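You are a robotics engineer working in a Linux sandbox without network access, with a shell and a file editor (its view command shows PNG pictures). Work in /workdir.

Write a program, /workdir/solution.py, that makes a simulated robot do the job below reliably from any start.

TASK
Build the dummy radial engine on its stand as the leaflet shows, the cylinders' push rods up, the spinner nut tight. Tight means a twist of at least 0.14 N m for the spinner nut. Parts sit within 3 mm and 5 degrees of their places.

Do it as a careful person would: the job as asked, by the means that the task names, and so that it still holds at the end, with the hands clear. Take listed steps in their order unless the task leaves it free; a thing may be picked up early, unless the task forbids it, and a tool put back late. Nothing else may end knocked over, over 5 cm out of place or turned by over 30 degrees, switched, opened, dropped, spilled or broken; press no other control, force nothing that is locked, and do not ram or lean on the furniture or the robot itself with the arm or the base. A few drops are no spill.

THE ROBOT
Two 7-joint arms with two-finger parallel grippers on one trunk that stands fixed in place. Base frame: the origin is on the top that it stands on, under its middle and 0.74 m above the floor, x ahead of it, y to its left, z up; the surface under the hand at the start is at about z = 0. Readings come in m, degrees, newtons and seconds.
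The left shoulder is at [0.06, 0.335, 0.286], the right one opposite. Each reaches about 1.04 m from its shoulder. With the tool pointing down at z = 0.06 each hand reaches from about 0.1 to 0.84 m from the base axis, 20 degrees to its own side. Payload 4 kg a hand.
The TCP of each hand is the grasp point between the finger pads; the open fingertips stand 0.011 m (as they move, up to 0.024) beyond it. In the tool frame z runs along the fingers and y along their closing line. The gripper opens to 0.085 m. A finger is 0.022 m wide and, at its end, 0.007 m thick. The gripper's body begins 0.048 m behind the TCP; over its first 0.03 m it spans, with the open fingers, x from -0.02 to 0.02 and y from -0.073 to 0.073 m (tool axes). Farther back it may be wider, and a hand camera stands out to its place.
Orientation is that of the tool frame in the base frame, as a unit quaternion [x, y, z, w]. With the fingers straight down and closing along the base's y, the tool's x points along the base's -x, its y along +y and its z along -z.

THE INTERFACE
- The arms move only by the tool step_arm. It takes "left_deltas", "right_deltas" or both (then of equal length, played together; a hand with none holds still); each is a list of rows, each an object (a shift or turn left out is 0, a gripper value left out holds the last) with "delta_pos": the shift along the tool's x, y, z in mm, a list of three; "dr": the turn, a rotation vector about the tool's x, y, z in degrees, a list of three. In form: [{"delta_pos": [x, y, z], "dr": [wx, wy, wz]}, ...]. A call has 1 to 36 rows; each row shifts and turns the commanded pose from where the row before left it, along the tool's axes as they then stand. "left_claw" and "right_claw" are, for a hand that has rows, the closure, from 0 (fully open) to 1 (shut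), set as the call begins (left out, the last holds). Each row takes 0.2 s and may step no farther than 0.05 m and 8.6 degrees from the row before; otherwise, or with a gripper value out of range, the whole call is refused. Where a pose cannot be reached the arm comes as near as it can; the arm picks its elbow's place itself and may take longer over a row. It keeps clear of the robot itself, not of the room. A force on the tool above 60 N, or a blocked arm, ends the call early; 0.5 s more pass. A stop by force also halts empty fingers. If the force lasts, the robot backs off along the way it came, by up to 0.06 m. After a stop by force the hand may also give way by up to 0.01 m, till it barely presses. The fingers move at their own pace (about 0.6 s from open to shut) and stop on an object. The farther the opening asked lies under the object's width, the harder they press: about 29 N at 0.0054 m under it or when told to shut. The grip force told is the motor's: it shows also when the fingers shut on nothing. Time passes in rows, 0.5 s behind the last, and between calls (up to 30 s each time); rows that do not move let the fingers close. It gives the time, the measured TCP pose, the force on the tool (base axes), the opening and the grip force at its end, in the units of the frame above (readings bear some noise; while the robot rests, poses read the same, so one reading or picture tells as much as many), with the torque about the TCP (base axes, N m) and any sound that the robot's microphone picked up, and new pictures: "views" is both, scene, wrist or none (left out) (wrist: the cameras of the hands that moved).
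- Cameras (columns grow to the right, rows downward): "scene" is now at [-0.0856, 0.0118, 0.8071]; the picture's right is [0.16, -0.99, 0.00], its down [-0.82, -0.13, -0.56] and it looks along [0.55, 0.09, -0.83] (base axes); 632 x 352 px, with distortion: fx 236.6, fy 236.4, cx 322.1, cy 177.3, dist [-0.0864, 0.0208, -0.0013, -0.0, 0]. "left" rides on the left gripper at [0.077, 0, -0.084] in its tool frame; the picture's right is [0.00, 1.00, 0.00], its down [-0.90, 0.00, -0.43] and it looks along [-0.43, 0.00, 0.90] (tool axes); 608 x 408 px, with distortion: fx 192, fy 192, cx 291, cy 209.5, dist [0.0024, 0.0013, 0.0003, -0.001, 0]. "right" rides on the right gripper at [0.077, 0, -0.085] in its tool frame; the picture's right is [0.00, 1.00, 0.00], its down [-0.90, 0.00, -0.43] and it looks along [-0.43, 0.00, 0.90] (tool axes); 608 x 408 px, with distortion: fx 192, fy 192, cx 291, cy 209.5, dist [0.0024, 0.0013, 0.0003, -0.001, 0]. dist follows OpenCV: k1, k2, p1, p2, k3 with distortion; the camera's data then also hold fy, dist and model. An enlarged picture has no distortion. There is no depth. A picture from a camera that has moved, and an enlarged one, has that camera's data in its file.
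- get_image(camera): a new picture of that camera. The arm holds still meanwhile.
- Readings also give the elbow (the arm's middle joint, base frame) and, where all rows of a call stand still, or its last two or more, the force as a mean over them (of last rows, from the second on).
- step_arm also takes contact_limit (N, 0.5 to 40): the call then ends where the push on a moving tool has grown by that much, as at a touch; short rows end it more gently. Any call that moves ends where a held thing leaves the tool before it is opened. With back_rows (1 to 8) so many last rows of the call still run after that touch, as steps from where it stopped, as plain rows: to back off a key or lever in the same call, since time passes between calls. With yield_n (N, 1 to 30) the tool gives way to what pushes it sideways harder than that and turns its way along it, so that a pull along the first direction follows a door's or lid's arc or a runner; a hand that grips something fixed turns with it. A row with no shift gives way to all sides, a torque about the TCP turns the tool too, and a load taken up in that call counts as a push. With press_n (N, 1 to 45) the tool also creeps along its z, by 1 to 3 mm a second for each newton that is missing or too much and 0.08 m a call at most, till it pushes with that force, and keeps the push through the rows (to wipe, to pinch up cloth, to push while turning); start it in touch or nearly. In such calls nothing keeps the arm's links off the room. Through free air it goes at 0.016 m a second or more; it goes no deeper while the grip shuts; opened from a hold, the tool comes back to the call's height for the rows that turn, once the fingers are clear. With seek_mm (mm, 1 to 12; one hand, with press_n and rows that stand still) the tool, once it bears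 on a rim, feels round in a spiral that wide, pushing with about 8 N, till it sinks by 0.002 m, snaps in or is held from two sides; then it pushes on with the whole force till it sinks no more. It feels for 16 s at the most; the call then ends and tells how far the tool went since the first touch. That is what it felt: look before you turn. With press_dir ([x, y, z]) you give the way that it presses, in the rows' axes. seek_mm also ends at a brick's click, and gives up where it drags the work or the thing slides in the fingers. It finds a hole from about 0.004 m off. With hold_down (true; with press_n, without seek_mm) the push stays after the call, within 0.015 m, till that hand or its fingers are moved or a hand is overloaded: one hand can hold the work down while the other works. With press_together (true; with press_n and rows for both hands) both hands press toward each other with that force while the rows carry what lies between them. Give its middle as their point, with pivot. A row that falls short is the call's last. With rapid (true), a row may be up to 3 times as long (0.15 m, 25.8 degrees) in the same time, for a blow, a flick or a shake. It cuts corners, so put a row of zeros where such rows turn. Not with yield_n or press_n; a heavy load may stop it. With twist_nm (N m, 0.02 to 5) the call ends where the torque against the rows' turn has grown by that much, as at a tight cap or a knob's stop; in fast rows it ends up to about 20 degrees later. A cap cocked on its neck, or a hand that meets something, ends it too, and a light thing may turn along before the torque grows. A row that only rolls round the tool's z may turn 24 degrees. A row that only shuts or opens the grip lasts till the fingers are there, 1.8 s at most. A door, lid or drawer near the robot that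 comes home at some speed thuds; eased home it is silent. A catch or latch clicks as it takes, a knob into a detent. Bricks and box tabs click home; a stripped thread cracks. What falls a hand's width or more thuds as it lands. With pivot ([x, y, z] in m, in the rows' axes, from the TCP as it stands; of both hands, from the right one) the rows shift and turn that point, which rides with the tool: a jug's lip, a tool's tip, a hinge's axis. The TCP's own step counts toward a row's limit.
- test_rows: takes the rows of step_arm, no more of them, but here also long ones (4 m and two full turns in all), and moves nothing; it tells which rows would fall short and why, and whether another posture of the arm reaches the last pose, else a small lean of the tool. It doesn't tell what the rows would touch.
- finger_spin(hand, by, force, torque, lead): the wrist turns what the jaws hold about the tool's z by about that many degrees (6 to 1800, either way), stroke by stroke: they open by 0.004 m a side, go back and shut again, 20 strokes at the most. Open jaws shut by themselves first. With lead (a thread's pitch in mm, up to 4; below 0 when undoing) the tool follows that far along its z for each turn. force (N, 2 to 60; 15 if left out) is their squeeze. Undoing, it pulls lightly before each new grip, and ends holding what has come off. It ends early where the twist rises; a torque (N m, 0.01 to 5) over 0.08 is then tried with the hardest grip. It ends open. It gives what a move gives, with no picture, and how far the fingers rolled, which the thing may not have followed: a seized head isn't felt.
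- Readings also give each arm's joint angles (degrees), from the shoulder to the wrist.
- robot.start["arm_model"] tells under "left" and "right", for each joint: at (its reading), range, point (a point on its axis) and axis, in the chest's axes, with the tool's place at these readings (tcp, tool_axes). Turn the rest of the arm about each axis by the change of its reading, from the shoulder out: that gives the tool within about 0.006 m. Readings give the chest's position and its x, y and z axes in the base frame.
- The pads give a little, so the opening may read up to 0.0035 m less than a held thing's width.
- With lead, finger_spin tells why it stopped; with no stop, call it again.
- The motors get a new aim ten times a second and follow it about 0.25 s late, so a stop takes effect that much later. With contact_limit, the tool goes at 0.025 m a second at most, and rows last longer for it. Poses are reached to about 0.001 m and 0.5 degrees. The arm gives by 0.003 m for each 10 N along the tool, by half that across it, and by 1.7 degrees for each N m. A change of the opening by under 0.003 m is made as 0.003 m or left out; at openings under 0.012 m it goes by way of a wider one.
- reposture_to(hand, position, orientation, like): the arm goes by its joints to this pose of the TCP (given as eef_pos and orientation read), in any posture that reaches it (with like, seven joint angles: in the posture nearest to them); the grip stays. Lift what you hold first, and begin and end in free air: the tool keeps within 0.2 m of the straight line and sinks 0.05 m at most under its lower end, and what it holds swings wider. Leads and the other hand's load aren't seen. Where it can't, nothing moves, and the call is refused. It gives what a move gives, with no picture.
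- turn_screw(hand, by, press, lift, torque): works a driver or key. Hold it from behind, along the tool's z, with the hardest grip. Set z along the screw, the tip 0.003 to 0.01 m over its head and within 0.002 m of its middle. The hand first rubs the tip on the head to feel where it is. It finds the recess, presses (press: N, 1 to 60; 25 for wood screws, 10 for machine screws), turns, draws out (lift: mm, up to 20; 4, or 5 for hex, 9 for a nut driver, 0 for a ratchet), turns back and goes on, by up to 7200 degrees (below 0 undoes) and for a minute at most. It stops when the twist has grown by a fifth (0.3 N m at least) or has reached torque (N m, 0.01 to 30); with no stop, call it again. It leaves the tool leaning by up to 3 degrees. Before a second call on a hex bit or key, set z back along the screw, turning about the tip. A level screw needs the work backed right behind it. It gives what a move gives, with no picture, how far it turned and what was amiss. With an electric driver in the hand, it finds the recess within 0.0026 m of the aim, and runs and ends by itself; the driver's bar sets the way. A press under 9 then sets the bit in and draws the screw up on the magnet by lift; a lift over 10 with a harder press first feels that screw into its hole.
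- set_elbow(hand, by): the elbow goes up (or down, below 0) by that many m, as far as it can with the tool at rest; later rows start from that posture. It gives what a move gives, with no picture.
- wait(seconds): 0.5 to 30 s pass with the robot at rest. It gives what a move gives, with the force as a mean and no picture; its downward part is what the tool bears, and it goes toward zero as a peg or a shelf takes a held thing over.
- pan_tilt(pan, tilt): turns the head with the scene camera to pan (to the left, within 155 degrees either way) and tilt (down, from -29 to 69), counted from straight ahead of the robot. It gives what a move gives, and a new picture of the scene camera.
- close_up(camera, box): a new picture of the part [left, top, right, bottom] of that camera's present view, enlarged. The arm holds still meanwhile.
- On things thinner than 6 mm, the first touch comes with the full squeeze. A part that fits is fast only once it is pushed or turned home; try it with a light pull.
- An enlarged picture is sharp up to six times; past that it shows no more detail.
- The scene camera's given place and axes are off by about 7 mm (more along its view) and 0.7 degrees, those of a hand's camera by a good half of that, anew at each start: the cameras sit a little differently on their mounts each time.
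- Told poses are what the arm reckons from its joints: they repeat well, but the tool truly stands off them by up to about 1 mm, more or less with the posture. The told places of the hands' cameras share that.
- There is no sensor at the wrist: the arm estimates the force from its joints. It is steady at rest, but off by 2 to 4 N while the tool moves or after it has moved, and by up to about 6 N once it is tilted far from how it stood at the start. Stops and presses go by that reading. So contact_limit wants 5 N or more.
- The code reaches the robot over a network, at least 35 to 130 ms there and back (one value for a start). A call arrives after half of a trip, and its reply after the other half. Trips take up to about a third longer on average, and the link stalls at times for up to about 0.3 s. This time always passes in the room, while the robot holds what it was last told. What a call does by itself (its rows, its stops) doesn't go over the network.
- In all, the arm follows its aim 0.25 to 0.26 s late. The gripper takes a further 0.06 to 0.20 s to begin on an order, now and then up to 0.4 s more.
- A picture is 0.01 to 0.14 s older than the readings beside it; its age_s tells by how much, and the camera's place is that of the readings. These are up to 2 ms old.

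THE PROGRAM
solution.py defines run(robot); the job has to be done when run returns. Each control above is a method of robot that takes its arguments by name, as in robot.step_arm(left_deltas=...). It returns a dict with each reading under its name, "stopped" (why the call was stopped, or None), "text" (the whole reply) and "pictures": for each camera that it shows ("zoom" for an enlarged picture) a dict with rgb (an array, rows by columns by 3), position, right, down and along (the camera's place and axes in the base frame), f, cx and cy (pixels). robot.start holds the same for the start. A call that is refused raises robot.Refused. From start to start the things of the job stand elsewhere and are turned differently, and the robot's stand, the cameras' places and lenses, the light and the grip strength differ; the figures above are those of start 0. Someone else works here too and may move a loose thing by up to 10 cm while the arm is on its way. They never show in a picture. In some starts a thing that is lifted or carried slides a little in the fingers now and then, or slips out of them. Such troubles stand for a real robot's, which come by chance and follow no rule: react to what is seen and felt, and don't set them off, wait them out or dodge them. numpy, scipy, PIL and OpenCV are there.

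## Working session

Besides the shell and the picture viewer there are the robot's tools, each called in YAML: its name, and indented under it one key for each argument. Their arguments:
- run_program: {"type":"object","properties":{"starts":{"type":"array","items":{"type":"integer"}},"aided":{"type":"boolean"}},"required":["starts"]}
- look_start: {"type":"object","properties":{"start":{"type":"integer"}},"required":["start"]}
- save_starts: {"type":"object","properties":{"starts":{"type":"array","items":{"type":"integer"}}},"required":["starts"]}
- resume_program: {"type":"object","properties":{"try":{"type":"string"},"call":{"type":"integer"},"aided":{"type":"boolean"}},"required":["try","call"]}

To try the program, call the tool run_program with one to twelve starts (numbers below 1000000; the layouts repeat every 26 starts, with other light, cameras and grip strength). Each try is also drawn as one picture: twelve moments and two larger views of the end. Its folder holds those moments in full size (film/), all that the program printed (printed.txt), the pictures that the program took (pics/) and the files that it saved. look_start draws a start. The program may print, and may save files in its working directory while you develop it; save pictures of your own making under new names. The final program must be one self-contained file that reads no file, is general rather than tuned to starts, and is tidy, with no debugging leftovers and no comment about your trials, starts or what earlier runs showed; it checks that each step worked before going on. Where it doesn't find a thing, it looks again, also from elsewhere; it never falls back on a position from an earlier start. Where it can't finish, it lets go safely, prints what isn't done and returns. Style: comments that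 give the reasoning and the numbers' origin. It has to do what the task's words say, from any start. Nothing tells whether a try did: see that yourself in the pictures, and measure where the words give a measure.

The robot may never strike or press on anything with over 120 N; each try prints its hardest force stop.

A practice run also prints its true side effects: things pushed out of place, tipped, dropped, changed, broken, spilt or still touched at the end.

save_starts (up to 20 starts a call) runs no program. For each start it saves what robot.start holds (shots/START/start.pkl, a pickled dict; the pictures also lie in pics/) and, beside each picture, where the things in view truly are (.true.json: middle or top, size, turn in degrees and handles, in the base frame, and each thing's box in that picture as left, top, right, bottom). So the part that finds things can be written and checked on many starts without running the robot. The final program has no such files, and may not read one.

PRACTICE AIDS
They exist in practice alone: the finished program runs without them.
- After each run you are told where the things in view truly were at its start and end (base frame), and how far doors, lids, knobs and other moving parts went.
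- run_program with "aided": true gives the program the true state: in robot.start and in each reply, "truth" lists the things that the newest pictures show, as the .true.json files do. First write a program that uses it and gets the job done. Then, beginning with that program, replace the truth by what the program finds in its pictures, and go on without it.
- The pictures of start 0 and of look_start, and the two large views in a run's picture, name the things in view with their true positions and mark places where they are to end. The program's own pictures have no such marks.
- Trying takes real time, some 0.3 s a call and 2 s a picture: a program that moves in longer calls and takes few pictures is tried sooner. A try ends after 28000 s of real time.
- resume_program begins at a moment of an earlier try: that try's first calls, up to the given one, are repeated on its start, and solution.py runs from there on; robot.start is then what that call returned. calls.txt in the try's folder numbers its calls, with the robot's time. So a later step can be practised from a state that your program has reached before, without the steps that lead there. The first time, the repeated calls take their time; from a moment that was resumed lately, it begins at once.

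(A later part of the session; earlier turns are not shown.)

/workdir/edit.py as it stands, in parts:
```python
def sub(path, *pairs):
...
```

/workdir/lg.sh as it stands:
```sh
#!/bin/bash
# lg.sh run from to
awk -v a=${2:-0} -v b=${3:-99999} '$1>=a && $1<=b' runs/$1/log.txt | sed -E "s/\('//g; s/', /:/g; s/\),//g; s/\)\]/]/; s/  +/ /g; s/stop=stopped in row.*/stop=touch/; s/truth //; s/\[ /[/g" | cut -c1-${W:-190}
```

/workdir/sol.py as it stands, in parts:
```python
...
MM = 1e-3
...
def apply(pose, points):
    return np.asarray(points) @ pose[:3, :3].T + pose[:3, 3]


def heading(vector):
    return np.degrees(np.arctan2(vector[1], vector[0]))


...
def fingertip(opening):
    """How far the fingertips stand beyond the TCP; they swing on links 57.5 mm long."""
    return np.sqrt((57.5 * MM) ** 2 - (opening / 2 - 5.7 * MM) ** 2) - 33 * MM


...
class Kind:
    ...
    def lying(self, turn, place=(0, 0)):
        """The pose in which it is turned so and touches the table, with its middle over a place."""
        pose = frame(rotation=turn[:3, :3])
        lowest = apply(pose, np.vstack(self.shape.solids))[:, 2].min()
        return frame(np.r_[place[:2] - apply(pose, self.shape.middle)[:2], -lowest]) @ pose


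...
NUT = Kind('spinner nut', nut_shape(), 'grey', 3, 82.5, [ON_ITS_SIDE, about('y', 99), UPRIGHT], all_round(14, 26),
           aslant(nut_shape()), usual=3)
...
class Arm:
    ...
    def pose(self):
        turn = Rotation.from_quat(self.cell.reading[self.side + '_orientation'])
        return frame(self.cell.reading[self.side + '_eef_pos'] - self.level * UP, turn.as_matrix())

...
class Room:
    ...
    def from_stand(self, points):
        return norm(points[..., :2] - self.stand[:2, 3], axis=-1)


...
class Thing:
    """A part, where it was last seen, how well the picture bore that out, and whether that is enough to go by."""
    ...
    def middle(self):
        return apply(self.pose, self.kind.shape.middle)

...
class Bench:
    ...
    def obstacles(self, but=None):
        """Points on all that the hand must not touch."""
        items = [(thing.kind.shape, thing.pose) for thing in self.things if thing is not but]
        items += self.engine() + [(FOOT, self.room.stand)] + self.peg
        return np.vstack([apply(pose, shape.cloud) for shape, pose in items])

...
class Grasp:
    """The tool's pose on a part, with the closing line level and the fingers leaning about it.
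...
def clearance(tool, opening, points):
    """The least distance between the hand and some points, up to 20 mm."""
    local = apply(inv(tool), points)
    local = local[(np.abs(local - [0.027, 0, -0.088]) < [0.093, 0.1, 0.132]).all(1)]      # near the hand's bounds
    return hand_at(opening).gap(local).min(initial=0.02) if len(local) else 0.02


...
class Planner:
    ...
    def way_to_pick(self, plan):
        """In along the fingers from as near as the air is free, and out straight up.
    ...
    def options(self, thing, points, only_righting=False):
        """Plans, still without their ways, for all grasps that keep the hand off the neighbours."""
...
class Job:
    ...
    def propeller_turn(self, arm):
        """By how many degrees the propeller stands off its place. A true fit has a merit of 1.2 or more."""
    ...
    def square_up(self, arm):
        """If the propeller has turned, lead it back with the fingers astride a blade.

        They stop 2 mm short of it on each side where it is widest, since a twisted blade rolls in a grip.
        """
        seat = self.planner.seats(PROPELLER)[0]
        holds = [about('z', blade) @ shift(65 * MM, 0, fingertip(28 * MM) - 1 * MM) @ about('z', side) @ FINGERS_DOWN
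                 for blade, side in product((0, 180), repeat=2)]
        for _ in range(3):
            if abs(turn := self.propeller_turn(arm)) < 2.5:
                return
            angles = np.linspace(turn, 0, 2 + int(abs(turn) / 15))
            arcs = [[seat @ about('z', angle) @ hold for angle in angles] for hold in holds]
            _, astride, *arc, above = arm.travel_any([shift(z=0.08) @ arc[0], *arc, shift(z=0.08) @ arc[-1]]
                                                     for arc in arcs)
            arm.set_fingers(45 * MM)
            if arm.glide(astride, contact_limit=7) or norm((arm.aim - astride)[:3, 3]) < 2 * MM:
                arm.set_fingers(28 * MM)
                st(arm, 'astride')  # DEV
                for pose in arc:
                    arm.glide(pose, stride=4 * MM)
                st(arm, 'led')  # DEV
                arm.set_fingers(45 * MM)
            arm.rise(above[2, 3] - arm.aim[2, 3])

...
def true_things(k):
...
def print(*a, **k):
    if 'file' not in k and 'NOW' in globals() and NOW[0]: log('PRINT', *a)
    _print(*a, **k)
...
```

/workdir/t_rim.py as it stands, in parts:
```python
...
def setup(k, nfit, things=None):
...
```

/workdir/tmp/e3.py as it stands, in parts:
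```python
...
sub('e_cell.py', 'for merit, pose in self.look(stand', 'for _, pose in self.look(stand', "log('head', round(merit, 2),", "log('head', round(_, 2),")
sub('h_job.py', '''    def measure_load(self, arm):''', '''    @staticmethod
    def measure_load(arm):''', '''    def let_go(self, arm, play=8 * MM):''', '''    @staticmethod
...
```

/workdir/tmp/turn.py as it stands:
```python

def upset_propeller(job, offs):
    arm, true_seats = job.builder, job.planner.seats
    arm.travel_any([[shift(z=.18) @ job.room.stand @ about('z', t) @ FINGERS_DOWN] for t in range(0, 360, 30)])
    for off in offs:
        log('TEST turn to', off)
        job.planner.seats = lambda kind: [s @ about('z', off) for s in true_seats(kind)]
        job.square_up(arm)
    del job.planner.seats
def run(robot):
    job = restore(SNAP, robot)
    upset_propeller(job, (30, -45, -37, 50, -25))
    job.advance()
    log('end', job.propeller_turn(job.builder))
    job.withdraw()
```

resume_program:
  try: "035_start235"
  call: 334
  aided: true

```text
start 235: the program ran to its end; ended at 999 s after 152 calls; force stops 0; side effects: none; picture: runs/040_start235/film.png
truly, at the start (base frame, m): finned cylinder middle [0.883, 0.304, 0.015], turned 37.0 degrees; finned cylinder middle [0.575, 0.292, 0.015], turned -74.0 degrees; finned cylinder middle [0.698, 0.323, 0.015], turned -54.0 degrees; finned cylinder middle [0.77, 0.402, 0.015], turned 164.0 degrees; finned cylinder middle [0.577, 0.134, 0.015], turned -45.0 degrees; finned cylinder middle [0.68, 0.118, 0.015], turned -22.0 degrees; finned cylinder middle [0.822, 0.203, 0.015], turned -54.0 degrees; crankcase cover middle [0.281, 0.233, 0.015], turned -178.0 degrees; ignition ring middle [0.306, 0.113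, 0.005], turned -147.0 degrees; drive hub middle [0.117, 0.148, 0.006], turned 49.0 degrees; wooden propeller middle [0.373, 0.386, 0.006], turned 16.0 degrees; propeller washer middle [0.183, 0.305, 0.016], turned 171.0 degrees; spinner nut middle [0.614, 0.405, 0.013], turned -148.0 degrees; leaflet middle [0.474, -0.072, 0.133], turned -173.0 degrees; washer peg middle [0.183, 0.305, 0.011], turned 171.0 degrees
truly, at the end (base frame, m): finned cylinder middle [0.424, 0.26, 0.059], turned 116.0 degrees; finned cylinder middle [0.475, 0.26, 0.059], turned 64.0 degrees; finned cylinder middle [0.496, 0.171, 0.059], turned -38.0 degrees; finned cylinder middle [0.393, 0.22, 0.059], turned 167.0 degrees; finned cylinder middle [0.45, 0.149, 0.059], turned -90.0 degrees; finned cylinder middle [0.507, 0.22, 0.059], turned 13.0 degrees; finned cylinder middle [0.405, 0.171, 0.059], turned -141.0 degrees; crankcase cover middle [0.45, 0.207, 0.083], turned -179.0 degrees; ignition ring middle [0.45, 0.207, 0.087], turned -147.0 degrees; drive hub middle [0.45, 0.207, 0.104], turned 39.0 degrees; wooden propeller middle [0.45, 0.207, 0.116], turned -2.0 degrees; propeller washer middle [0.45, 0.207, 0.124], turned 170.0 degrees; spinner nut middle [0.45, 0.207, 0.143], turned 121.0 degrees
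```

```bash
cd /workdir; cut -c1-190 runs/040_start235/log.txt
```

```text
542 TEST turn to 30
542 square -29 1.17 truth wooden p d=[-0.4  0.3 -6.5] yaw 1.0 tilt 0
567 astride z=132.1 off=[[-0.58  0.13  0.26] [-0.    0.11 -0.05]] F=[-0.1  0.8  0.2] w=27.5 stop=None
570 led z=132.8 off=[[-0.6  -0.01 -0.44] [0.05 0.25 0.08]] F=[ 0.5  0.2 -0.6] w=27.5 stop=None
573 square -2 1.27 truth wooden p d=[-0.4  0.3 -6.5] yaw 28.0 tilt 0
573 TEST turn to -45
573 square 73 1.27 truth wooden p d=[-0.4  0.3 -6.5] yaw 28.0 tilt 0
587 astride z=132.4 off=[[-0.05 -0.4  -0.04] [-0.17  0.19  0.08]] F=[ 0.6 -0.6  1. ] w=27.5 stop=None
595 led z=132.8 off=[[-0.46  0.28 -0.44] [-0.06  0.15  0.02]] F=[ 1.5  2.7 -1.7] w=27.5 stop=None
598 square 3 1.22 truth wooden p d=[-0.4  0.3 -6.5] yaw -42.0 tilt 0
608 astride z=132.3 off=[[-0.08  0.34  0.06] [-0.07  0.15  0.19]] F=[0.  0.7 1.2] w=27.5 stop=None
608 led z=132.7 off=[[-0.32  0.14 -0.34] [-0.11  0.04 -0.13]] F=[ 1.2  1.6 -0.4] w=27.5 stop=None
611 square 3 1.21 truth wooden p d=[-0.4  0.3 -6.5] yaw -42.0 tilt 0
620 astride z=132.3 off=[[-0.22  0.19  0.06] [ 0.   -0.    0.04]] F=[1.5 1.6 1.1] w=27.5 stop=None
621 led z=132.8 off=[[-0.6  -0.15 -0.44] [-0.11  0.04  0.23]] F=[-0.3  1.8 -0.6] w=27.5 stop=None
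624 TEST turn to -37
624 square -5 1.21 truth wooden p d=[-0.4  0.3 -6.5] yaw -42.0 tilt 0
633 astride z=132.5 off=[[-0.22  0.19 -0.14] [-0.11  0.04  0.04]] F=[0.5 1.5 0.4] w=27.5 stop=None
634 led z=132.2 off=[[ 0.06 -0.27  0.16] [0.04 0.11 0.19]] F=[-1.   0.5 -2.3] w=27.5 stop=None
637 square -2 1.2 truth wooden p d=[-0.4  0.3 -6.5] yaw -39.0 tilt 0
637 TEST turn to 50
637 square -89 1.22 truth wooden p d=[-0.4  0.3 -6.5] yaw -39.0 tilt 0
650 astride z=132.1 off=[[-0.26 -0.04  0.26] [0.04 0.11 0.11]] F=[0.4 1.6 0.6] w=27.5 stop=None
659 led z=132.2 off=[[0.26 0.34 0.16] [-0.1  -0.05 -0.21]] F=[ 0.8 -0.7 -2.7] w=27.5 stop=None
662 square -2 1.27 truth wooden p d=[-0.4  0.3 -6.5] yaw 48.0 tilt 0
662 TEST turn to -25
662 square 73 1.27 truth wooden p d=[-0.4  0.3 -6.5] yaw 48.0 tilt 0
674 astride z=132.7 off=[[-0.11 -0.11 -0.34] [-0.1  -0.05 -0.21]] F=[ 0.7  0.6 -0.1] w=27.5 stop=None
682 led z=132.4 off=[[-0.61  0.13 -0.04] [ 0.11 -0.02 -0.08]] F=[ 0.9  3.8 -0.9] w=27.5 stop=None
684 square 3 1.25 truth wooden p d=[-0.4  0.3 -6.5] yaw -22.0 tilt 0
693 astride z=132.8 off=[[-0.12 -0.13 -0.44] [ 0.11 -0.02  0.11]] F=[0.2 1.8 1.3] w=27.5 stop=None
694 led z=132.7 off=[[ 0.06 -0.08 -0.34] [0.   0.   0.06]] F=[ 2.   1.6 -1.6] w=27.5 stop=None
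697 square 3 1.27 truth wooden p d=[-0.4  0.3 -6.5] yaw -22.0 tilt 0
706 astride z=132.1 off=[[-0.54  0.15  0.26] [ 0.02  0.11 -0.  ]] F=[-0.2  1.6  1.2] w=27.5 stop=None
707 led z=131.9 off=[[-0.08  0.1   0.46] [0.02 0.11 0.17]] F=[ 1.7  2.6 -0.4] w=27.5 stop=None
709 PLAN spinner nut left [0.613 0.406 0.013] span 26 leans [-30.  60.] open 42 cost 134 fetch 
718 survey 1 1
718 found 2 spinner nut yaw -159 up 0.00 m 2.39 [0.614 0.404 0.013] [('spi', 3.44), ('spi', 3.0), ('spi', 2.84)] truth spinner  d=[-0.5 -0.6  0. ] yaw -148.0 tilt 90
718 glide margin [0.025]
724 shut z=31.5 off=[[ 0.03 -0.13 -0.34] [-0.03 -0.17  0.16]] F=[ 0.1 -0.8 -1.1] w=26.0 stop=None
735 held 3 spinner nut 1.44 [[0.22 0.05 0.33] [-0.   -0.02 -0.  ]] w=26.0 truth spinner  d=[-0.2  0.5  0.1] yaw 88.0 tilt 1
738 set down z=24.3 off=[[ 1.66 -0.21 -0.78] [-0.08  0.07 -0.15]] F=[-1.9  4.   2.3] w=26.0 stop=None
741 PLAN spinner nut left [0.63  0.27  0.016] span 26 leans [0.] open 42 cost 14  
746 survey 4 1
746 found 5 spinner nut yaw -92 up 1.00 m 2.23 [0.63  0.27  0.017] [('spi', 3.28), ('spi', 2.88), ('spi', 2.13)] truth spinner  d=[ 0.2  0.1 -0.5] yaw 88.0 tilt 0
746 glide margin [0.057]
752 shut z=27.0 off=[[ 0.3   0.13 -0.  ] [ 0.16 -0.   -0.03]] F=[1.1 1.  0.1] w=26.0 stop=None
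761 held 6 spinner nut 1.5 [[-0.08  0.   -0.04] [ 0. -0. -0.]] w=26.0 truth spinner  d=[ 0.4 -0.4  0.4] yaw 120.0 tilt 0
764 depth [[0.55 0.12 8.45] [-0.05  0.1  -0.1 ]] [-0.5  0.7  0. ] True
827 spin 0.14 None 720.0
830 square -22 1.17 truth wooden p d=[-0.4  0.3 -6.5] yaw -22.0 tilt 0
839 astride z=131.8 off=[[-0.04  0.05  0.56] [ 0.07 -0.25 -0.23]] F=[-0.1  1.  -0.4] w=28.1 stop=None
842 led z=132.1 off=[[-0.27  0.28  0.26] [ 0.   -0.11 -0.25]] F=[ 0.5  0.1 -1.1] w=28.1 stop=None
845 square -2 1.26 truth wooden p d=[-0.4  0.3 -6.5] yaw -2.0 tilt 0
912 spin 0.14 None 780.0
964 ! finger_spin the twist at the wrist rose to the torque asked for None []
964 spin 0.14 the twist at the wrist rose to the torque asked for 509.0
975 ! finger_spin the twist at the wrist rose to the torque asked for None []
975 spin 0.22000000000000003 the twist at the wrist rose to the torque asked for 2.0
987 ! finger_spin the twist at the wrist rose to the torque asked for None []
987 spin 0.16 the twist at the wrist rose to the torque asked for 2.0
989 FITTED 7 spinner nut 0.92 [[0.38 0.18 0.58] [-0.07  0.01  0.04]] truth spinner  d=[-0.4  0.3 -1. ] yaw 121.0 tilt 0
990 square -2 1.25 truth wooden p d=[-0.4  0.3 -6.5] yaw -2.0 tilt 0
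990 end -2.0
```

View /workdir/runs/040_start235/film.png

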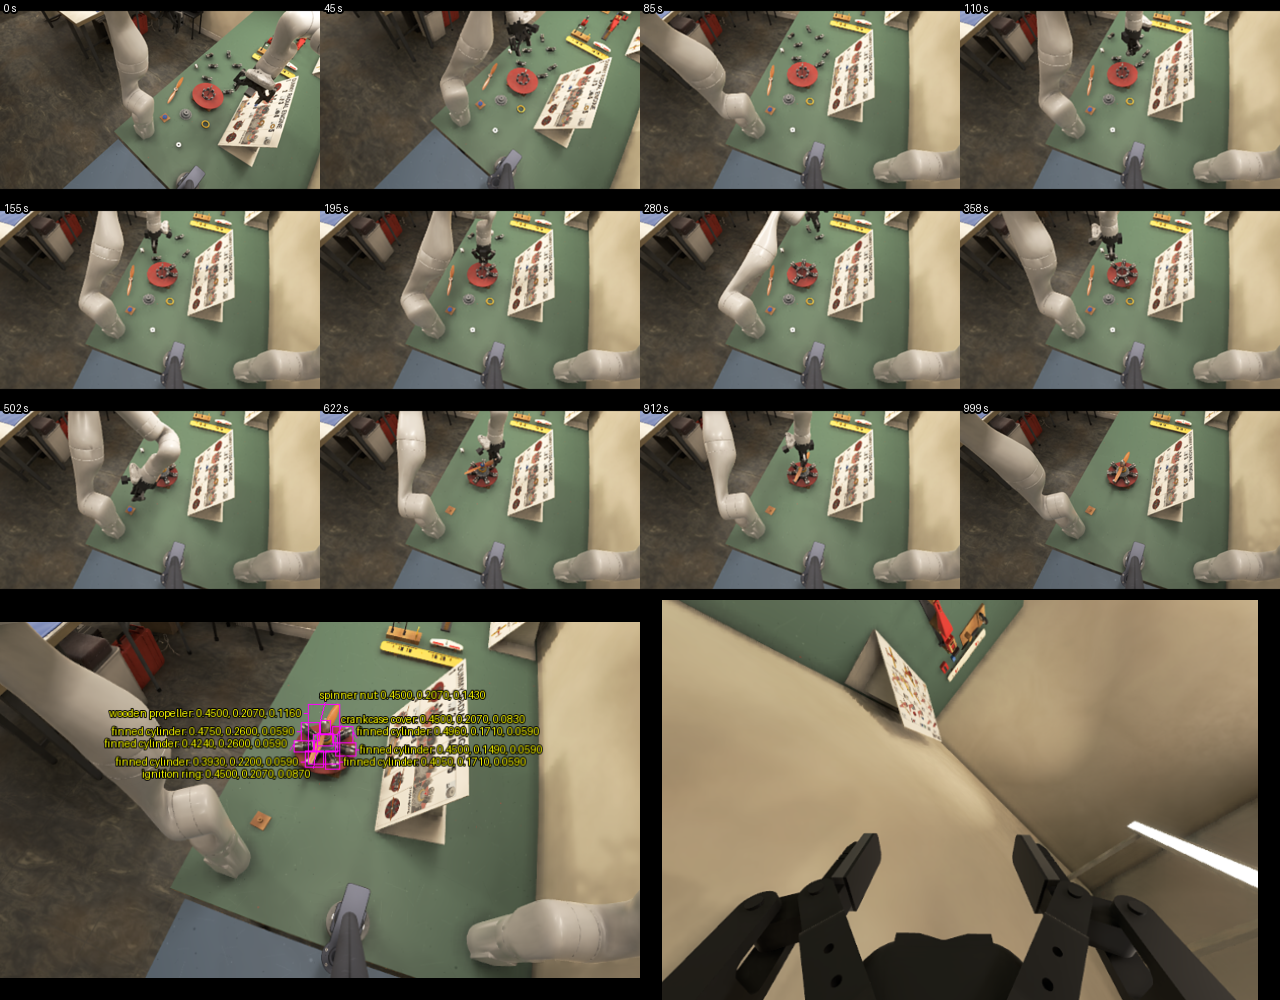

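```bash
cd /workdir; cat > e1.py <<'EOF'
from edit import sub
sub('h_job.py',
'''        They stop 2 mm short of it on each side where it is widest, since a twisted blade rolls in a grip.
''',
'''        A twisted blade rolls in a grip, so they leave it 2 to 3 mm a side, and it trails them by 2.5 degrees.
''',
'''            if abs(turn := self.propeller_turn(arm)) < 2.5:
                return
            angles = np.linspace(turn, 0, 2 + int(abs(turn) / 15))
''',
'''            if abs(turn := self.propeller_turn(arm)) < 1.5:
                return
            angles = np.linspace(turn, -2.5 * np.sign(turn), 2 + int(abs(turn) / 15))
''')
EOF
python e1.py; ./build.sh
cat > t_g.py <<'EOF'
from sol import *
import builtins; print = builtins.print
for rest in NUT.rests[:2]:
    nut = Thing(NUT, NUT.lying(rest), 2.3)
    print('rest', round(rest[2,2],2), 'tip', apply(nut.pose, [0,0,.033]).round(4), 'base', apply(nut.pose, [0,0,0]).round(4))
    for k, grip in enumerate(NUT.grips + NUT.spare_grips):
        out = []
        for lean, righting in product((0, 15, -15, 30, -30, 45, -45, 60), (True, False)):
            g = Grasp(nut, grip, lean, righting)
            if g.possible:
                tool = nut.pose @ g.tool
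                depth = fingertip(g.span) - (inv(g.tool) @ np.r_[grip[0], 1])[2]
                out.append(f"{lean}{'R' * righting}:{depth/MM:.1f}/{g.leans[1]:.0f}")
        if out: print(k, grip[0].round(4), grip[1].round(2), round(grip[2]/MM, 1), out)
EOF
python t_g.py; for d in runs/*; do s=${d##*start}; if [ $((s % 26)) = 14 ] && [ -f $d/log.txt ]; then echo $d; grep -E "PLAN spinner|missed|shut z" $d/log.txt | grep -A2 "PLAN spinner" | cut -c1-150; fi; done
```

```text
rest 0.0 tip [0.0165 0.     0.013 ] base [-0.0165  0.      0.013 ]
0 [0.    0.    0.014] [0. 1. 0.] 26.0 ['0:9.7/-9', '15:8.6/6', '-15:7.5/-24', '30:6.6/21', '-30R:2.9/60', '-30:5.6/-39', '45:4.8/36', '-45R:4.6/45', '-45:4.1/-54', '60:3.3/51']
12 [0.    0.    0.014] [-0. -1.  0.] 26.0 ['0:9.7/9', '15:7.5/24', '-15:8.6/-6', '30R:2.9/-60', '30:5.6/39', '-30:6.6/-21', '45R:4.6/-45', '45:4.1/54', '-45:4.8/-36', '60R:3.3/-30']
24 [-0.     -0.0013  0.0125] [0.   0.94 0.34] 30.5 ['0:9.8/-9', '15:8.6/6', '-15:7.6/-24', '30:6.6/21', '-30:5.8/-39', '45:4.8/36', '-45:4.3/-54', '60:3.3/51']
25 [-0.     -0.0027  0.0145] [0.   0.77 0.64] 34.4 ['0:9.2/-9', '15:8.6/6', '-15:7.0/-24', '30:6.6/21', '-30:5.0/-39', '45:4.8/36', '-45:3.3/-54', '60:3.3/51']
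26 [-0.     -0.0045  0.0159] [0.   0.5  0.87] 36.0 ['0:8.8/-9', '15:8.6/6', '-15:6.5/-24', '30:6.6/21', '-30:4.5/-39', '45:4.8/36', '-45:2.6/-54', '60:3.0/51']
27 [-0.     -0.006   0.0165] [0.   0.17 0.98] 34.9 ['0:8.6/-9', '15:8.6/6', '-15:6.3/-24', '30:6.6/21', '-30:4.2/-39', '45:4.6/36', '-45:2.2/-54', '60:2.7/51']
28 [0.     0.006  0.0165] [ 0.   -0.17  0.98] 34.9 ['0:8.6/9', '15:6.3/24', '-15:8.6/-6', '30:4.2/39', '-30:6.6/-21', '45:2.2/54', '-45:4.6/-36']
29 [0.     0.0045 0.0159] [ 0.   -0.5   0.87] 36.0 ['0:8.8/9', '15:6.5/24', '-15:8.6/-6', '30:4.5/39', '-30:6.6/-21', '45:2.6/54', '-45:4.8/-36']
30 [-0.      0.0027  0.0145] [ 0.   -0.77  0.64] 34.4 ['0:9.2/9', '15:7.0/24', '-15:8.6/-6', '30:5.0/39', '-30:6.6/-21', '45:3.3/54', '-45:4.8/-36']
31 [-0.      0.0013  0.0125] [ 0.   -0.94  0.34] 30.5 ['0:9.8/9', '15:7.6/24', '-15:8.6/-6', '30:5.8/39', '-30:6.6/-21', '45:4.3/54', '-45:4.8/-36']
32 [-0.     -0.0013  0.0125] [ 0.   -0.94 -0.34] 30.5 ['0:9.8/9', '15:7.6/24', '-15:8.6/-6', '30:5.8/39', '-30:6.6/-21', '45:4.3/54', '-45:4.8/-36']
33 [-0.     -0.0027  0.0145] [ 0.   -0.77 -0.64] 34.4 ['0:9.2/9', '15:7.0/24', '-15:8.6/-6', '30:5.0/39', '-30:6.6/-21', '45:3.3/54', '-45:4.8/-36']
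34 [-0.     -0.0045  0.0159] [ 0.   -0.5  -0.87] 36.0 ['0:8.8/9', '15:6.5/24', '-15:8.6/-6', '30:4.5/39', '-30:6.6/-21', '45:2.6/54', '-45:4.8/-36']
35 [-0.     -0.006   0.0165] [ 0.   -0.17 -0.98] 34.9 ['0:8.6/9', '15:6.3/24', '-15:8.6/-6', '30:4.2/39', '-30:6.6/-21', '45:2.2/54', '-45:4.6/-36']
36 [0.     0.006  0.0165] [ 0.    0.17 -0.98] 34.9 ['0:8.6/-9', '15:8.6/6', '-15:6.3/-24', '30:6.6/21', '-30:4.2/-39', '45:4.6/36', '-45:2.2/-54', '60:2.7/51']
37 [0.     0.0045 0.0159] [ 0.    0.5  -0.87] 36.0 ['0:8.8/-9', '15:8.6/6', '-15:6.5/-24', '30:6.6/21', '-30:4.5/-39', '45:4.8/36', '-45:2.6/-54', '60:3.0/51']
38 [-0.      0.0027  0.0145] [ 0.    0.77 -0.64] 34.4 ['0:9.2/-9', '15:8.6/6', '-15:7.0/-24', '30:6.6/21', '-30:5.0/-39', '45:4.8/36', '-45:3.3/-54', '60:3.3/51']
39 [-0.      0.0013  0.0125] [ 0.    0.94 -0.34] 30.5 ['0:9.8/-9', '15:8.6/6', '-15:7.6/-24', '30:6.6/21', '-30:5.8/-39', '45:4.8/36', '-45:4.3/-54', '60:3.3/51']
rest -0.16 tip [0.0163 0.     0.0101] base [-0.0163  0.      0.0153]
0 [0.    0.    0.014] [0. 1. 0.] 26.0 ['0:11.3/-0', '15:8.8/15', '-15:8.8/-15', '30:6.7/30', '-30:6.7/-30', '45:5.0/45', '-45R:3.6/54', '-45:5.0/-45', '60:3.6/60']
12 [0.    0.    0.014] [-0. -1.  0.] 26.0 ['0:11.3/0', '15:8.8/15', '-15:8.8/-15', '30:6.7/30', '-30:6.7/-30', '45R:3.6/-54', '45:5.0/45', '-45:5.0/-45', '60R:3.6/-39', '60:3.6/60']
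24 [-0.     -0.0013  0.0125] [0.   0.94 0.34] 30.5 ['0:11.5/-0', '15:9.0/15', '-15:9.0/-15', '30:7.0/30', '-30:7.0/-30', '45:5.3/45', '-45:5.3/-45', '60:4.0/60']
25 [-0.     -0.0027  0.0145] [0.   0.77 0.64] 34.4 ['0:11.2/-0', '15:8.7/15', '-15:8.7/-15', '30:6.6/30', '-30:6.6/-30', '45:4.9/45', '-45:4.9/-45', '60:3.4/60']
26 [-0.     -0.0045  0.0159] [0.   0.5  0.87] 36.0 ['0:11.0/-0', '15:8.5/15', '-15:8.5/-15', '30:6.4/30', '-30:6.4/-30', '45:4.6/45', '-45:4.6/-45', '60:3.0/60']
27 [-0.     -0.006   0.0165] [0.   0.17 0.98] 34.9 ['0:10.9/-0', '15:8.4/15', '-15:8.4/-15', '30:6.3/30', '-30:6.3/-30', '45:4.4/45', '-45:4.4/-45', '60:2.8/60']
28 [0.     0.006  0.0165] [ 0.   -0.17  0.98] 34.9 ['0:10.9/0', '15:8.4/15', '-15:8.4/-15', '30:6.3/30', '-30:6.3/-30', '45:4.4/45', '-45:4.4/-45', '60:2.8/60']
29 [0.     0.0045 0.0159] [ 0.   -0.5   0.87] 36.0 ['0:11.0/0', '15:8.5/15', '-15:8.5/-15', '30:6.4/30', '-30:6.4/-30', '45:4.6/45', '-45:4.6/-45', '60:3.0/60']
30 [-0.      0.0027  0.0145] [ 0.   -0.77  0.64] 34.4 ['0:11.2/0', '15:8.7/15', '-15:8.7/-15', '30:6.6/30', '-30:6.6/-30', '45:4.9/45', '-45:4.9/-45', '60:3.4/60']
31 [-0.      0.0013  0.0125] [ 0.   -0.94  0.34] 30.5 ['0:11.5/0', '15:9.0/15', '-15:9.0/-15', '30:7.0/30', '-30:7.0/-30', '45:5.3/45', '-45:5.3/-45', '60:4.0/60']
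32 [-0.     -0.0013  0.0125] [ 0.   -0.94 -0.34] 30.5 ['0:11.5/0', '15:9.0/15', '-15:9.0/-15', '30:7.0/30', '-30:7.0/-30', '45:5.3/45', '-45:5.3/-45', '60:4.0/60']
33 [-0.     -0.0027  0.0145] [ 0.   -0.77 -0.64] 34.4 ['0:11.2/0', '15:8.7/15', '-15:8.7/-15', '30:6.6/30', '-30:6.6/-30', '45:4.9/45', '-45:4.9/-45', '60:3.4/60']
34 [-0.     -0.0045  0.0159] [ 0.   -0.5  -0.87] 36.0 ['0:11.0/0', '15:8.5/15', '-15:8.5/-15', '30:6.4/30', '-30:6.4/-30', '45:4.6/45', '-45:4.6/-45', '60:3.0/60']
35 [-0.     -0.006   0.0165] [ 0.   -0.17 -0.98] 34.9 ['0:10.9/0', '15:8.4/15', '-15:8.4/-15', '30:6.3/30', '-30:6.3/-30', '45:4.4/45', '-45:4.4/-45', '60:2.8/60']
36 [0.     0.006  0.0165] [ 0.    0.17 -0.98] 34.9 ['0:10.9/-0', '15:8.4/15', '-15:8.4/-15', '30:6.3/30', '-30:6.3/-30', '45:4.4/45', '-45:4.4/-45', '60:2.8/60']
37 [0.     0.0045 0.0159] [ 0.    0.5  -0.87] 36.0 ['0:11.0/-0', '15:8.5/15', '-15:8.5/-15', '30:6.4/30', '-30:6.4/-30', '45:4.6/45', '-45:4.6/-45', '60:3.0/60']
38 [-0.      0.0027  0.0145] [ 0.    0.77 -0.64] 34.4 ['0:11.2/-0', '15:8.7/15', '-15:8.7/-15', '30:6.6/30', '-30:6.6/-30', '45:4.9/45', '-45:4.9/-45', '60:3.4/60']
39 [-0.      0.0013  0.0125] [ 0.    0.94 -0.34] 30.5 ['0:11.5/-0', '15:9.0/15', '-15:9.0/-15', '30:7.0/30', '-30:7.0/-30', '45:5.3/45', '-45:5.3/-45', '60:4.0/60']
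runs/033_start14
104 PLAN spinner nut left [0.291 0.157 0.013] span 35 leans [45. 54.] open 51 cost 263 fetch drawn
135 shut z=27.6 off=[[-0.4  -0.15 -0.03] [ 0.04 -0.12  0.09]] F=[ 4.5  0.6 -1.1] w=0.0 stop=None
135 PRINT Setback: the fingers missed the spinner nut.
144 PLAN spinner nut left [0.295 0.234 0.013] span 34 leans [0. 0.] open 50 cost 201 fetch 
170 shut z=25.6 off=[[-0.31 -0.36 -0.48] [0.07 0.22 0.15]] F=[3.2 1.5 4.6] w=25.3 stop=None
200 shut z=28.7 off=[[-0.08  0.11  0.05] [ 0.06 -0.1   0.06]] F=[ 1.8 -0.4  1.6] w=25.6 stop=None
--
598 PLAN spinner nut left [0.63  0.262 0.013] span 26 leans [0. 0.] open 42 cost 194 fetch 
609 shut z=25.7 off=[[-0.08 -0.13  0.12] [ 0.01  0.26 -0.19]] F=[4.3 3.  2.5] w=24.9 stop=None
624 PLAN spinner nut left [0.631 0.21  0.013] span 26 leans [ 60. -39.] open 42 cost 133 fetch 
636 shut z=23.9 off=[[0.78 0.32 0.22] [-0.22  0.2   0.09]] F=[ 2.7 -0.6  2.9] w=25.3 stop=None
652 PLAN spinner nut left [0.63  0.21  0.016] span 26 leans [0.] open 42 cost 13  
663 shut z=27.5 off=[[ 0.3   0.46 -0.48] [-0.16  0.02 -0.04]] F=[2.2 2.6 0. ] w=26.0 stop=None
runs/035_start248
82 PLAN spinner nut left [0.291 0.157 0.013] span 35 leans [45. 54.] open 51 cost 265 fetch drawn
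100 shut z=27.4 off=[[-0.3  -0.17  0.36] [ 0.2   0.09 -0.05]] F=[ 0.1 -1.8  0.8] w=0.0 stop=None
100 PRINT Setback: the fingers missed the spinner nut.
122 PLAN spinner nut right [0.307 0.175 0.013] span 26 leans [30. 21.] open 42 cost 318 fetch drawn
199 shut z=27.6 off=[[-0.08 -0.17  0.59] [-0.14 -0.06  0.06]] F=[-0.9  0.1  3.1] w=0.0 stop=None
199 PRINT Setback: the fingers missed the spinner nut.
--
249 PLAN spinner nut left [0.298 0.225 0.013] span 31 leans [0. 9.] open 47 cost 208 fetch 
273 shut z=25.7 off=[[-0.07  0.03 -0.21] [ 0.11 -0.01 -0.01]] F=[-0.4 -0.1  0.3] w=24.7 stop=None
301 shut z=29.1 off=[[-0.02  0.18 -0.34] [ 0.16 -0.04 -0.19]] F=[ 0.3 -0.2  0.6] w=25.5 stop=None
--
657 PLAN spinner nut left [0.661 0.177 0.013] span 26 leans [-45.  54.] open 42 cost 143 fetch 
676 shut z=27.8 off=[[-0.35  0.65  0.02] [ 0.13 -0.21  0.06]] F=[-1.   0.3 -0.2] w=25.1 stop=None
695 PLAN spinner nut left [0.66  0.18  0.016] span 26 leans [0.] open 42 cost 14  
709 shut z=26.7 off=[[ 0.24 -0.29  0.33] [-0.26 -0.02  0.22]] F=[0.  1.  0.6] w=25.8 stop=None
```

```bash
cd /workdir; cat > t_g2.py <<'EOF'
from t_rim import *
job = setup(14, 0); S = job.room.stand; print(S[:3, 3], heading(S[:3, 0]), job.builder.side)
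true = [t for t in true_things(14)[0] if t.kind is NUT][0]; true.merit = 2.3
print(true.middle, heading(true.pose[:3, 2]), job.room.from_stand(true.middle), 'azimuth', heading(true.middle - S[:3, 3]))
for t in job.bench.things: print(t.kind.name, t.middle.round(3), round(norm(t.middle - true.middle), 3))
job.bench.things.append(true); pts = job.bench.obstacles(but=true)
for p in sorted(job.planner.options(true, pts), key=lambda p: p.cost):
    way = job.planner.way_to_pick(p); tool = true.pose @ p.grasp.tool
    print(p.arm.side, round(p.grasp.span / MM), np.round(p.grasp.leans), 'line', round(heading(tool[:3, 1])), 'open', round(p.opening / MM), 'clear', round(clearance(tool, p.opening, pts) / MM, 1), round(p.cost), way and len(way))
EOF
python t_g2.py; ls runs/037_start326/pics | sed -n 1,60p | tr '\n' ' '; cat mpics.py
```

```text
[0.40059988 0.15889829 0.043     ] -89.99999999999999 left
[0.289 0.156 0.013] -66.0 0.11163750819469907 azimuth -178.5123434368067
cylinder [0.665 0.181 0.015] 0.377
cylinder [0.681 0.358 0.015] 0.441
cylinder [0.548 0.221 0.015] 0.267
cylinder [0.48  0.306 0.015] 0.243
cylinder [0.573 0.115 0.015] 0.287
cylinder [ 0.716 -0.078  0.015] 0.487
cylinder [0.793 0.287 0.015] 0.521
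cover [0.043 0.179 0.015] 0.247
ignition ring [0.19  0.216 0.005] 0.116
drive hub [0.547 0.32  0.006] 0.306
propeller [0.332 0.333 0.006] 0.182
washer [0.151 0.138 0.016] 0.139
left 36 [15.  6.] line -96 open 52 clear 5.7 222 None
left 36 [-15.  -6.] line 84 open 52 clear 5.7 225 None
left 36 [30. 21.] line -96 open 52 clear 11.1 235 None
left 35 [30. 21.] line -76 open 51 clear 7.2 235 None
left 35 [30. 39.] line -56 open 51 clear 6.2 244 5
left 36 [-30. -21.] line 84 open 52 clear 11.1 245 None
left 35 [-30. -21.] line 104 open 51 clear 7.2 246 None
left 34 [45. 36.] line -116 open 50 clear 9.1 248 None
left 34 [30. 21.] line -116 open 50 clear 3.3 249 None
left 36 [45. 36.] line -96 open 52 clear 15.8 250 None
left 35 [45. 36.] line -76 open 51 clear 12.4 250 None
left 35 [45. 54.] line -56 open 51 clear 12.0 259 None
left 35 [-30. -39.] line 124 open 51 clear 6.2 260 5
left 34 [-30. -21.] line 64 open 50 clear 3.3 260 None
left 34 [60. 51.] line -116 open 50 clear 8.5 263 None
left 36 [60. 51.] line -96 open 52 clear 8.7 265 None
left 35 [60. 51.] line -76 open 51 clear 10.3 265 None
left 31 [60. 51.] line -136 open 47 clear 4.7 268 None
left 34 [45. 36.] line 164 open 50 clear 1.7 271 None
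right 36 [15.  6.] line -96 open 52 clear 5.7 292 5
right 36 [-15.  -6.] line 84 open 52 clear 5.7 295 5
right 36 [30. 21.] line -96 open 52 clear 11.1 305 5
right 35 [30. 21.] line -76 open 51 clear 7.2 305 5
left 35 [-45. -54.] line 124 open 51 clear 1.9 307 None
right 35 [30. 39.] line -56 open 51 clear 6.2 314 5
right 36 [-30. -21.] line 84 open 52 clear 11.1 315 5
right 35 [-30. -21.] line 104 open 51 clear 7.2 316 5
right 34 [45. 36.] line -116 open 50 clear 9.1 318 None
right 34 [30. 21.] line -116 open 50 clear 3.3 319 None
right 36 [45. 36.] line -96 open 52 clear 15.8 320 5
right 35 [45. 36.] line -76 open 51 clear 12.4 320 None
right 35 [45. 54.] line -56 open 51 clear 12.0 329 None
right 35 [-30. -39.] line 124 open 51 clear 6.2 330 5
right 34 [-30. -21.] line 64 open 50 clear 3.3 330 None
right 34 [60. 51.] line -116 open 50 clear 8.5 333 None
right 36 [60. 51.] line -96 open 52 clear 8.7 335 5
right 35 [60. 51.] line -76 open 51 clear 10.3 335 None
right 31 [60. 51.] line -136 open 47 clear 4.7 338 None
right 34 [45. 36.] line 164 open 50 clear 1.7 341 None
right 35 [-45. -54.] line 124 open 51 clear 1.9 377 None
000_left.json 000_left.png 000_right.json 000_right.png 000_scene.json 000_scene.png 001_scene.json 001_scene.png 002_scene.json 002_scene.png 006_zoom.json 006_zoom.png 009_zoom.json 009_zoom.png 012_zoom.json 012_zoom.png 015_zoom.json 015_zoom.png 017_zoom.json 017_zoom.png 020_zoom.json 020_zoom.png 022_left.json 022_left.png 025_left.json 025_left.png 026_zoom.json 026_zoom.png 027_zoom.json 027_zoom.png 028_zoom.json 028_zoom.png 029_zoom.json 029_zoom.png 030_zoom.json 030_zoom.png 032_zoom.json 032_zoom.png 033_zoom.json 033_zoom.png 034_zoom.json 034_zoom.png 035_zoom.json 035_zoom.png 039_left.json 039_left.png 040_zoom.json 040_zoom.png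 043_left.json 043_left.png 044_zoom.json 044_zoom.png 047_left.json 047_left.png 048_zoom.json 048_zoom.png 049_zoom.json 049_zoom.png 050_zoom.json 050_zoom.png import sys, glob, cv2, numpy as np
r = sys.argv[1]; a, b = int(sys.argv[2]), int(sys.argv[3]); W = int(sys.argv[4]) if len(sys.argv) > 4 else 340
fs = [f for f in sorted(glob.glob(f'runs/{r}/pics/*.png')) if a <= int(f.split('/')[-1].split('_')[0]) <= b]
ims = []
for f in fs:
    im = cv2.resize(cv2.imread(f), (W, W * 2 // 3), interpolation=cv2.INTER_AREA); cv2.putText(im, f.split('/')[-1][:-4], (5, 16), 0, .5, (0, 255, 255), 1); ims.append(im)
n = 1360 // W
while len(ims) % n: ims.append(0 * ims[0])
cv2.imwrite('tmp/m.png', np.vstack([np.hstack(ims[i:i + n]) for i in range(0, len(ims), n)]))
```

```bash
cd /workdir; python mpics.py 037_start326 38 75 450; sed -n 36,80p runs/037_start326/calls.txt | tr '\n' ';'; cat runs/037_start326/printed.txt; W=200 ./lg.sh 035_start248 60 310
```

```text
36 81.1 s reposture_to;37 81.2 s get_image;38 81.3 s close_up;39 82.1 s close_up;40 82.8 s close_up;41 86.3 s reposture_to;42 87.6 s pan_tilt;43 87.7 s close_up;44 87.9 s get_image;45 88.0 s close_up;46 88.2 s close_up;47 88.4 s close_up;48 93.7 s reposture_to;49 93.8 s get_image;50 94.0 s close_up;51 97.9 s reposture_to;52 109.1 s reposture_to;53 111.4 s reposture_to;54 112.6 s step_arm;55 112.7 s get_image;56 112.8 s close_up;57 114.9 s step_arm;58 117.2 s step_arm;59 118.8 s step_arm;60 121.4 s wait;61 122.6 s step_arm;62 124.1 s step_arm;63 129.4 s reposture_to;64 133.9 s reposture_to;65 134.0 s get_image;66 138.7 s reposture_to;67 143.2 s reposture_to;68 143.2 s get_image;69 143.4 s close_up;70 144.6 s close_up;71 147.9 s reposture_to;72 153.9 s reposture_to;73 154.8 s step_arm;74 154.9 s get_image;75 155.1 s close_up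;76 156.8 s step_arm;77 159.2 s step_arm;78 160.4 s step_arm;79 161.7 s step_arm;80 164.2 s reposture_to;Setback: the fingers missed the spinner nut.
Setback: the fingers missed the cylinder.
Not finished: no spinner nut can be found and reached. Still to be fitted: spinner nut.
72 survey 14 1
72 found 15 spinner nut yaw 122 up -0.00 m 1.91 [0.291 0.157 0.013] [spi:2.81 spi:2.77 spi:2.64] spinner d=[2. 0.6 -0. ] yaw -66.0 tilt 90
76 survey 16 1
76 found 17 propeller yaw 168 up 1.00 m 2.44 [0.332 0.334 0.006] [pro:3.34 pro:3.34] wooden p d=[0.1 0.7 -0. ] yaw -12.0 tilt 0
82 head 0.63 [-6.4 6.9 0. ]
82 survey 18 2
82 PLAN spinner nut left [0.291 0.157 0.013] span 35 leans [45. 54.] open 51 cost 265 fetch drawn
94 survey 19 1
94 found 20 spinner nut yaw -58 up 0.00 m 2.25 [0.289 0.156 0.013] [spi:3.3 spi:2.96 spi:2.63] spinner d=[0.1 0. -0. ] yaw -66.0 tilt 90
94 glide margin [0.021]
100 shut z=27.4 off=[[-0.3 -0.17 0.36] [0.2 0.09 -0.05]] F=[0.1 -1.8 0.8] w=0.0 stop=None
100 PRINT Setback: the fingers missed the spinner nut.
122 survey 21 1
122 found 22 spinner nut yaw -8 up 0.00 m 1.73 [0.307 0.175 0.013] [spi:2.63 spi:2.57 dri:2.5] spinner d=[-0.3 -0.1 -0. ] yaw 85.0 tilt 90
122 PLAN spinner nut right [0.307 0.175 0.013] span 26 leans [30. 21.] open 42 cost 318 fetch drawn
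188 calibrated right [0.96, 0.96, 0.92, 0.89, 0.94, 0.97, 0.95, 0.96, 0.9, 0.97, 0.92, 0.95] [0.84 0.26 0. ] [76.94 0.13 -85.29] [[0.48 -1.25 0.49] [0.09 0.21 -0.21]] [[399.9 157.1 44.24] [0.03 0. -89
194 survey 23 1
194 found 24 spinner nut yaw 172 up -0.00 m 2.04 [0.307 0.176 0.013] [spi:3.09 spi:2.53 dri:2.36] spinner d=[-0.4 0.6 -0. ] yaw 85.0 tilt 90
194 glide margin [0.01]
199 shut z=27.6 off=[[-0.08 -0.17 0.59] [-0.14 -0.06 0.06]] F=[-0.9 0.1 3.1] w=0.0 stop=None
199 PRINT Setback: the fingers missed the spinner nut.
216 survey 25 1
216 found 26 spinner nut yaw 0 up 0.00 m 1.84 [0.298 0.224 0.013] [spi:2.74 spi:2.73 dri:2.3] spinner d=[2.2 -1.6 1. ] yaw 126.0 tilt 99
216 PLAN cylinder left [0.665 0.18 0.015] span 26 leans [0.] open 42 cost 13 
224 survey 27 1
224 found 28 cylinder yaw 166 up 1.00 m 2.54 [0.665 0.18 0.015] [cyl:3.59 cyl:3.23 spi:2.12] finned c d=[0.3 -1. 0.4] yaw 166.0 tilt 0
224 glide margin [0.059]
230 shut z=28.6 off=[[0.24 -0.11 0.16] [0.11 -0.01 -0.01]] F=[0.4 0.3 0.9] w=25.8 stop=None
237 held 29 cylinder 1.36 [[-1.24 -0.1 -0.16] [-0.03 -0.13 -0.08]] w=25.5 finned c d=[0.6 -0.8 -0.8] yaw 167.0 tilt 0
243 depth [[-0.82 0.28 -0.21] [-0.14 0.12 -0.08]] [0.2 0.1 0.6] True
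245 FITTED 30 cylinder 0.87 [[0.1 0.09 -0.2 ] [-0.37 -0.49 -0.11]] finned c d=[0. -0.8 0.3] yaw 167.0 tilt 0
249 survey 31 1
249 found 32 spinner nut yaw -171 up -0.00 m 1.86 [0.298 0.225 0.013] [spi:2.76 spi:2.67 spi:2.63] spinner d=[2.4 -0.9 1. ] yaw 126.0 tilt 99
249 PLAN spinner nut left [0.298 0.225 0.013] span 31 leans [0. 9.] open 47 cost 208 fetch 
267 survey 33 1
267 found 34 spinner nut yaw -174 up -0.16 m 2.06 [0.296 0.226 0.013] [spi:2.96 spi:2.67 dri:2.43] spinner d=[0. 0. 0.7] yaw 126.0 tilt 99
267 glide margin [-0.003]
273 shut z=25.7 off=[[-0.07 0.03 -0.21] [0.11 -0.01 -0.01]] F=[-0.4 -0.1 0.3] w=24.7 stop=None
282 held 35 spinner nut 0.55 [[0.29 0.1 4.49] [0. 0. 0.]] w=24.7 spinner d=[-1.5 3. -3.5] yaw -172.0 tilt 97
284 set down z=25.9 off=[[-0.1 -0.05 -2.41] [0. -0. -0.21]] F=[-0.6 1.5 4. ] w=24.7 stop=None
289 gone cylinder [0.715 -0.078 0.015]
289 survey 36 2
289 found 37 spinner nut yaw -103 up -0.16 m 1.97 [0.661 0.177 0.013] [spi:2.87 spi:2.63 spi:2.57] spinner d=[0.3 0.4 0.7] yaw -163.0 tilt 99
289 found 38 cylinder yaw 24 up 1.00 m 1.79 [0.682 0.358 0.015] [cyl:2.69 cyl:2.41 spi:2.41] finned c d=[1.2 0.4 0.4] yaw 24.0 tilt 0
289 PLAN cylinder left [0.573 0.114 0.015] span 26 leans [0.] open 42 cost 13 
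295 survey 39 1
295 found 40 cylinder yaw -122 up 1.00 m 2.46 [0.574 0.115 0.015] [cyl:3.51 cyl:3.16 spi:2.18] finned c d=[0.6 0.1 0.4] yaw -122.0 tilt 0
295 glide margin [0.059]
301 shut z=29.1 off=[[-0.02 0.18 -0.34] [0.16 -0.04 -0.19]] F=[0.3 -0.2 0.6] w=25.5 stop=None
307 held 41 cylinder 1.38 [[-0.07 -0.24 -0.13] [-0.03 -0.04 0.39]] w=25.5 finned c d=[0.4 -0. -0.1] yaw -142.0 tilt 1
```

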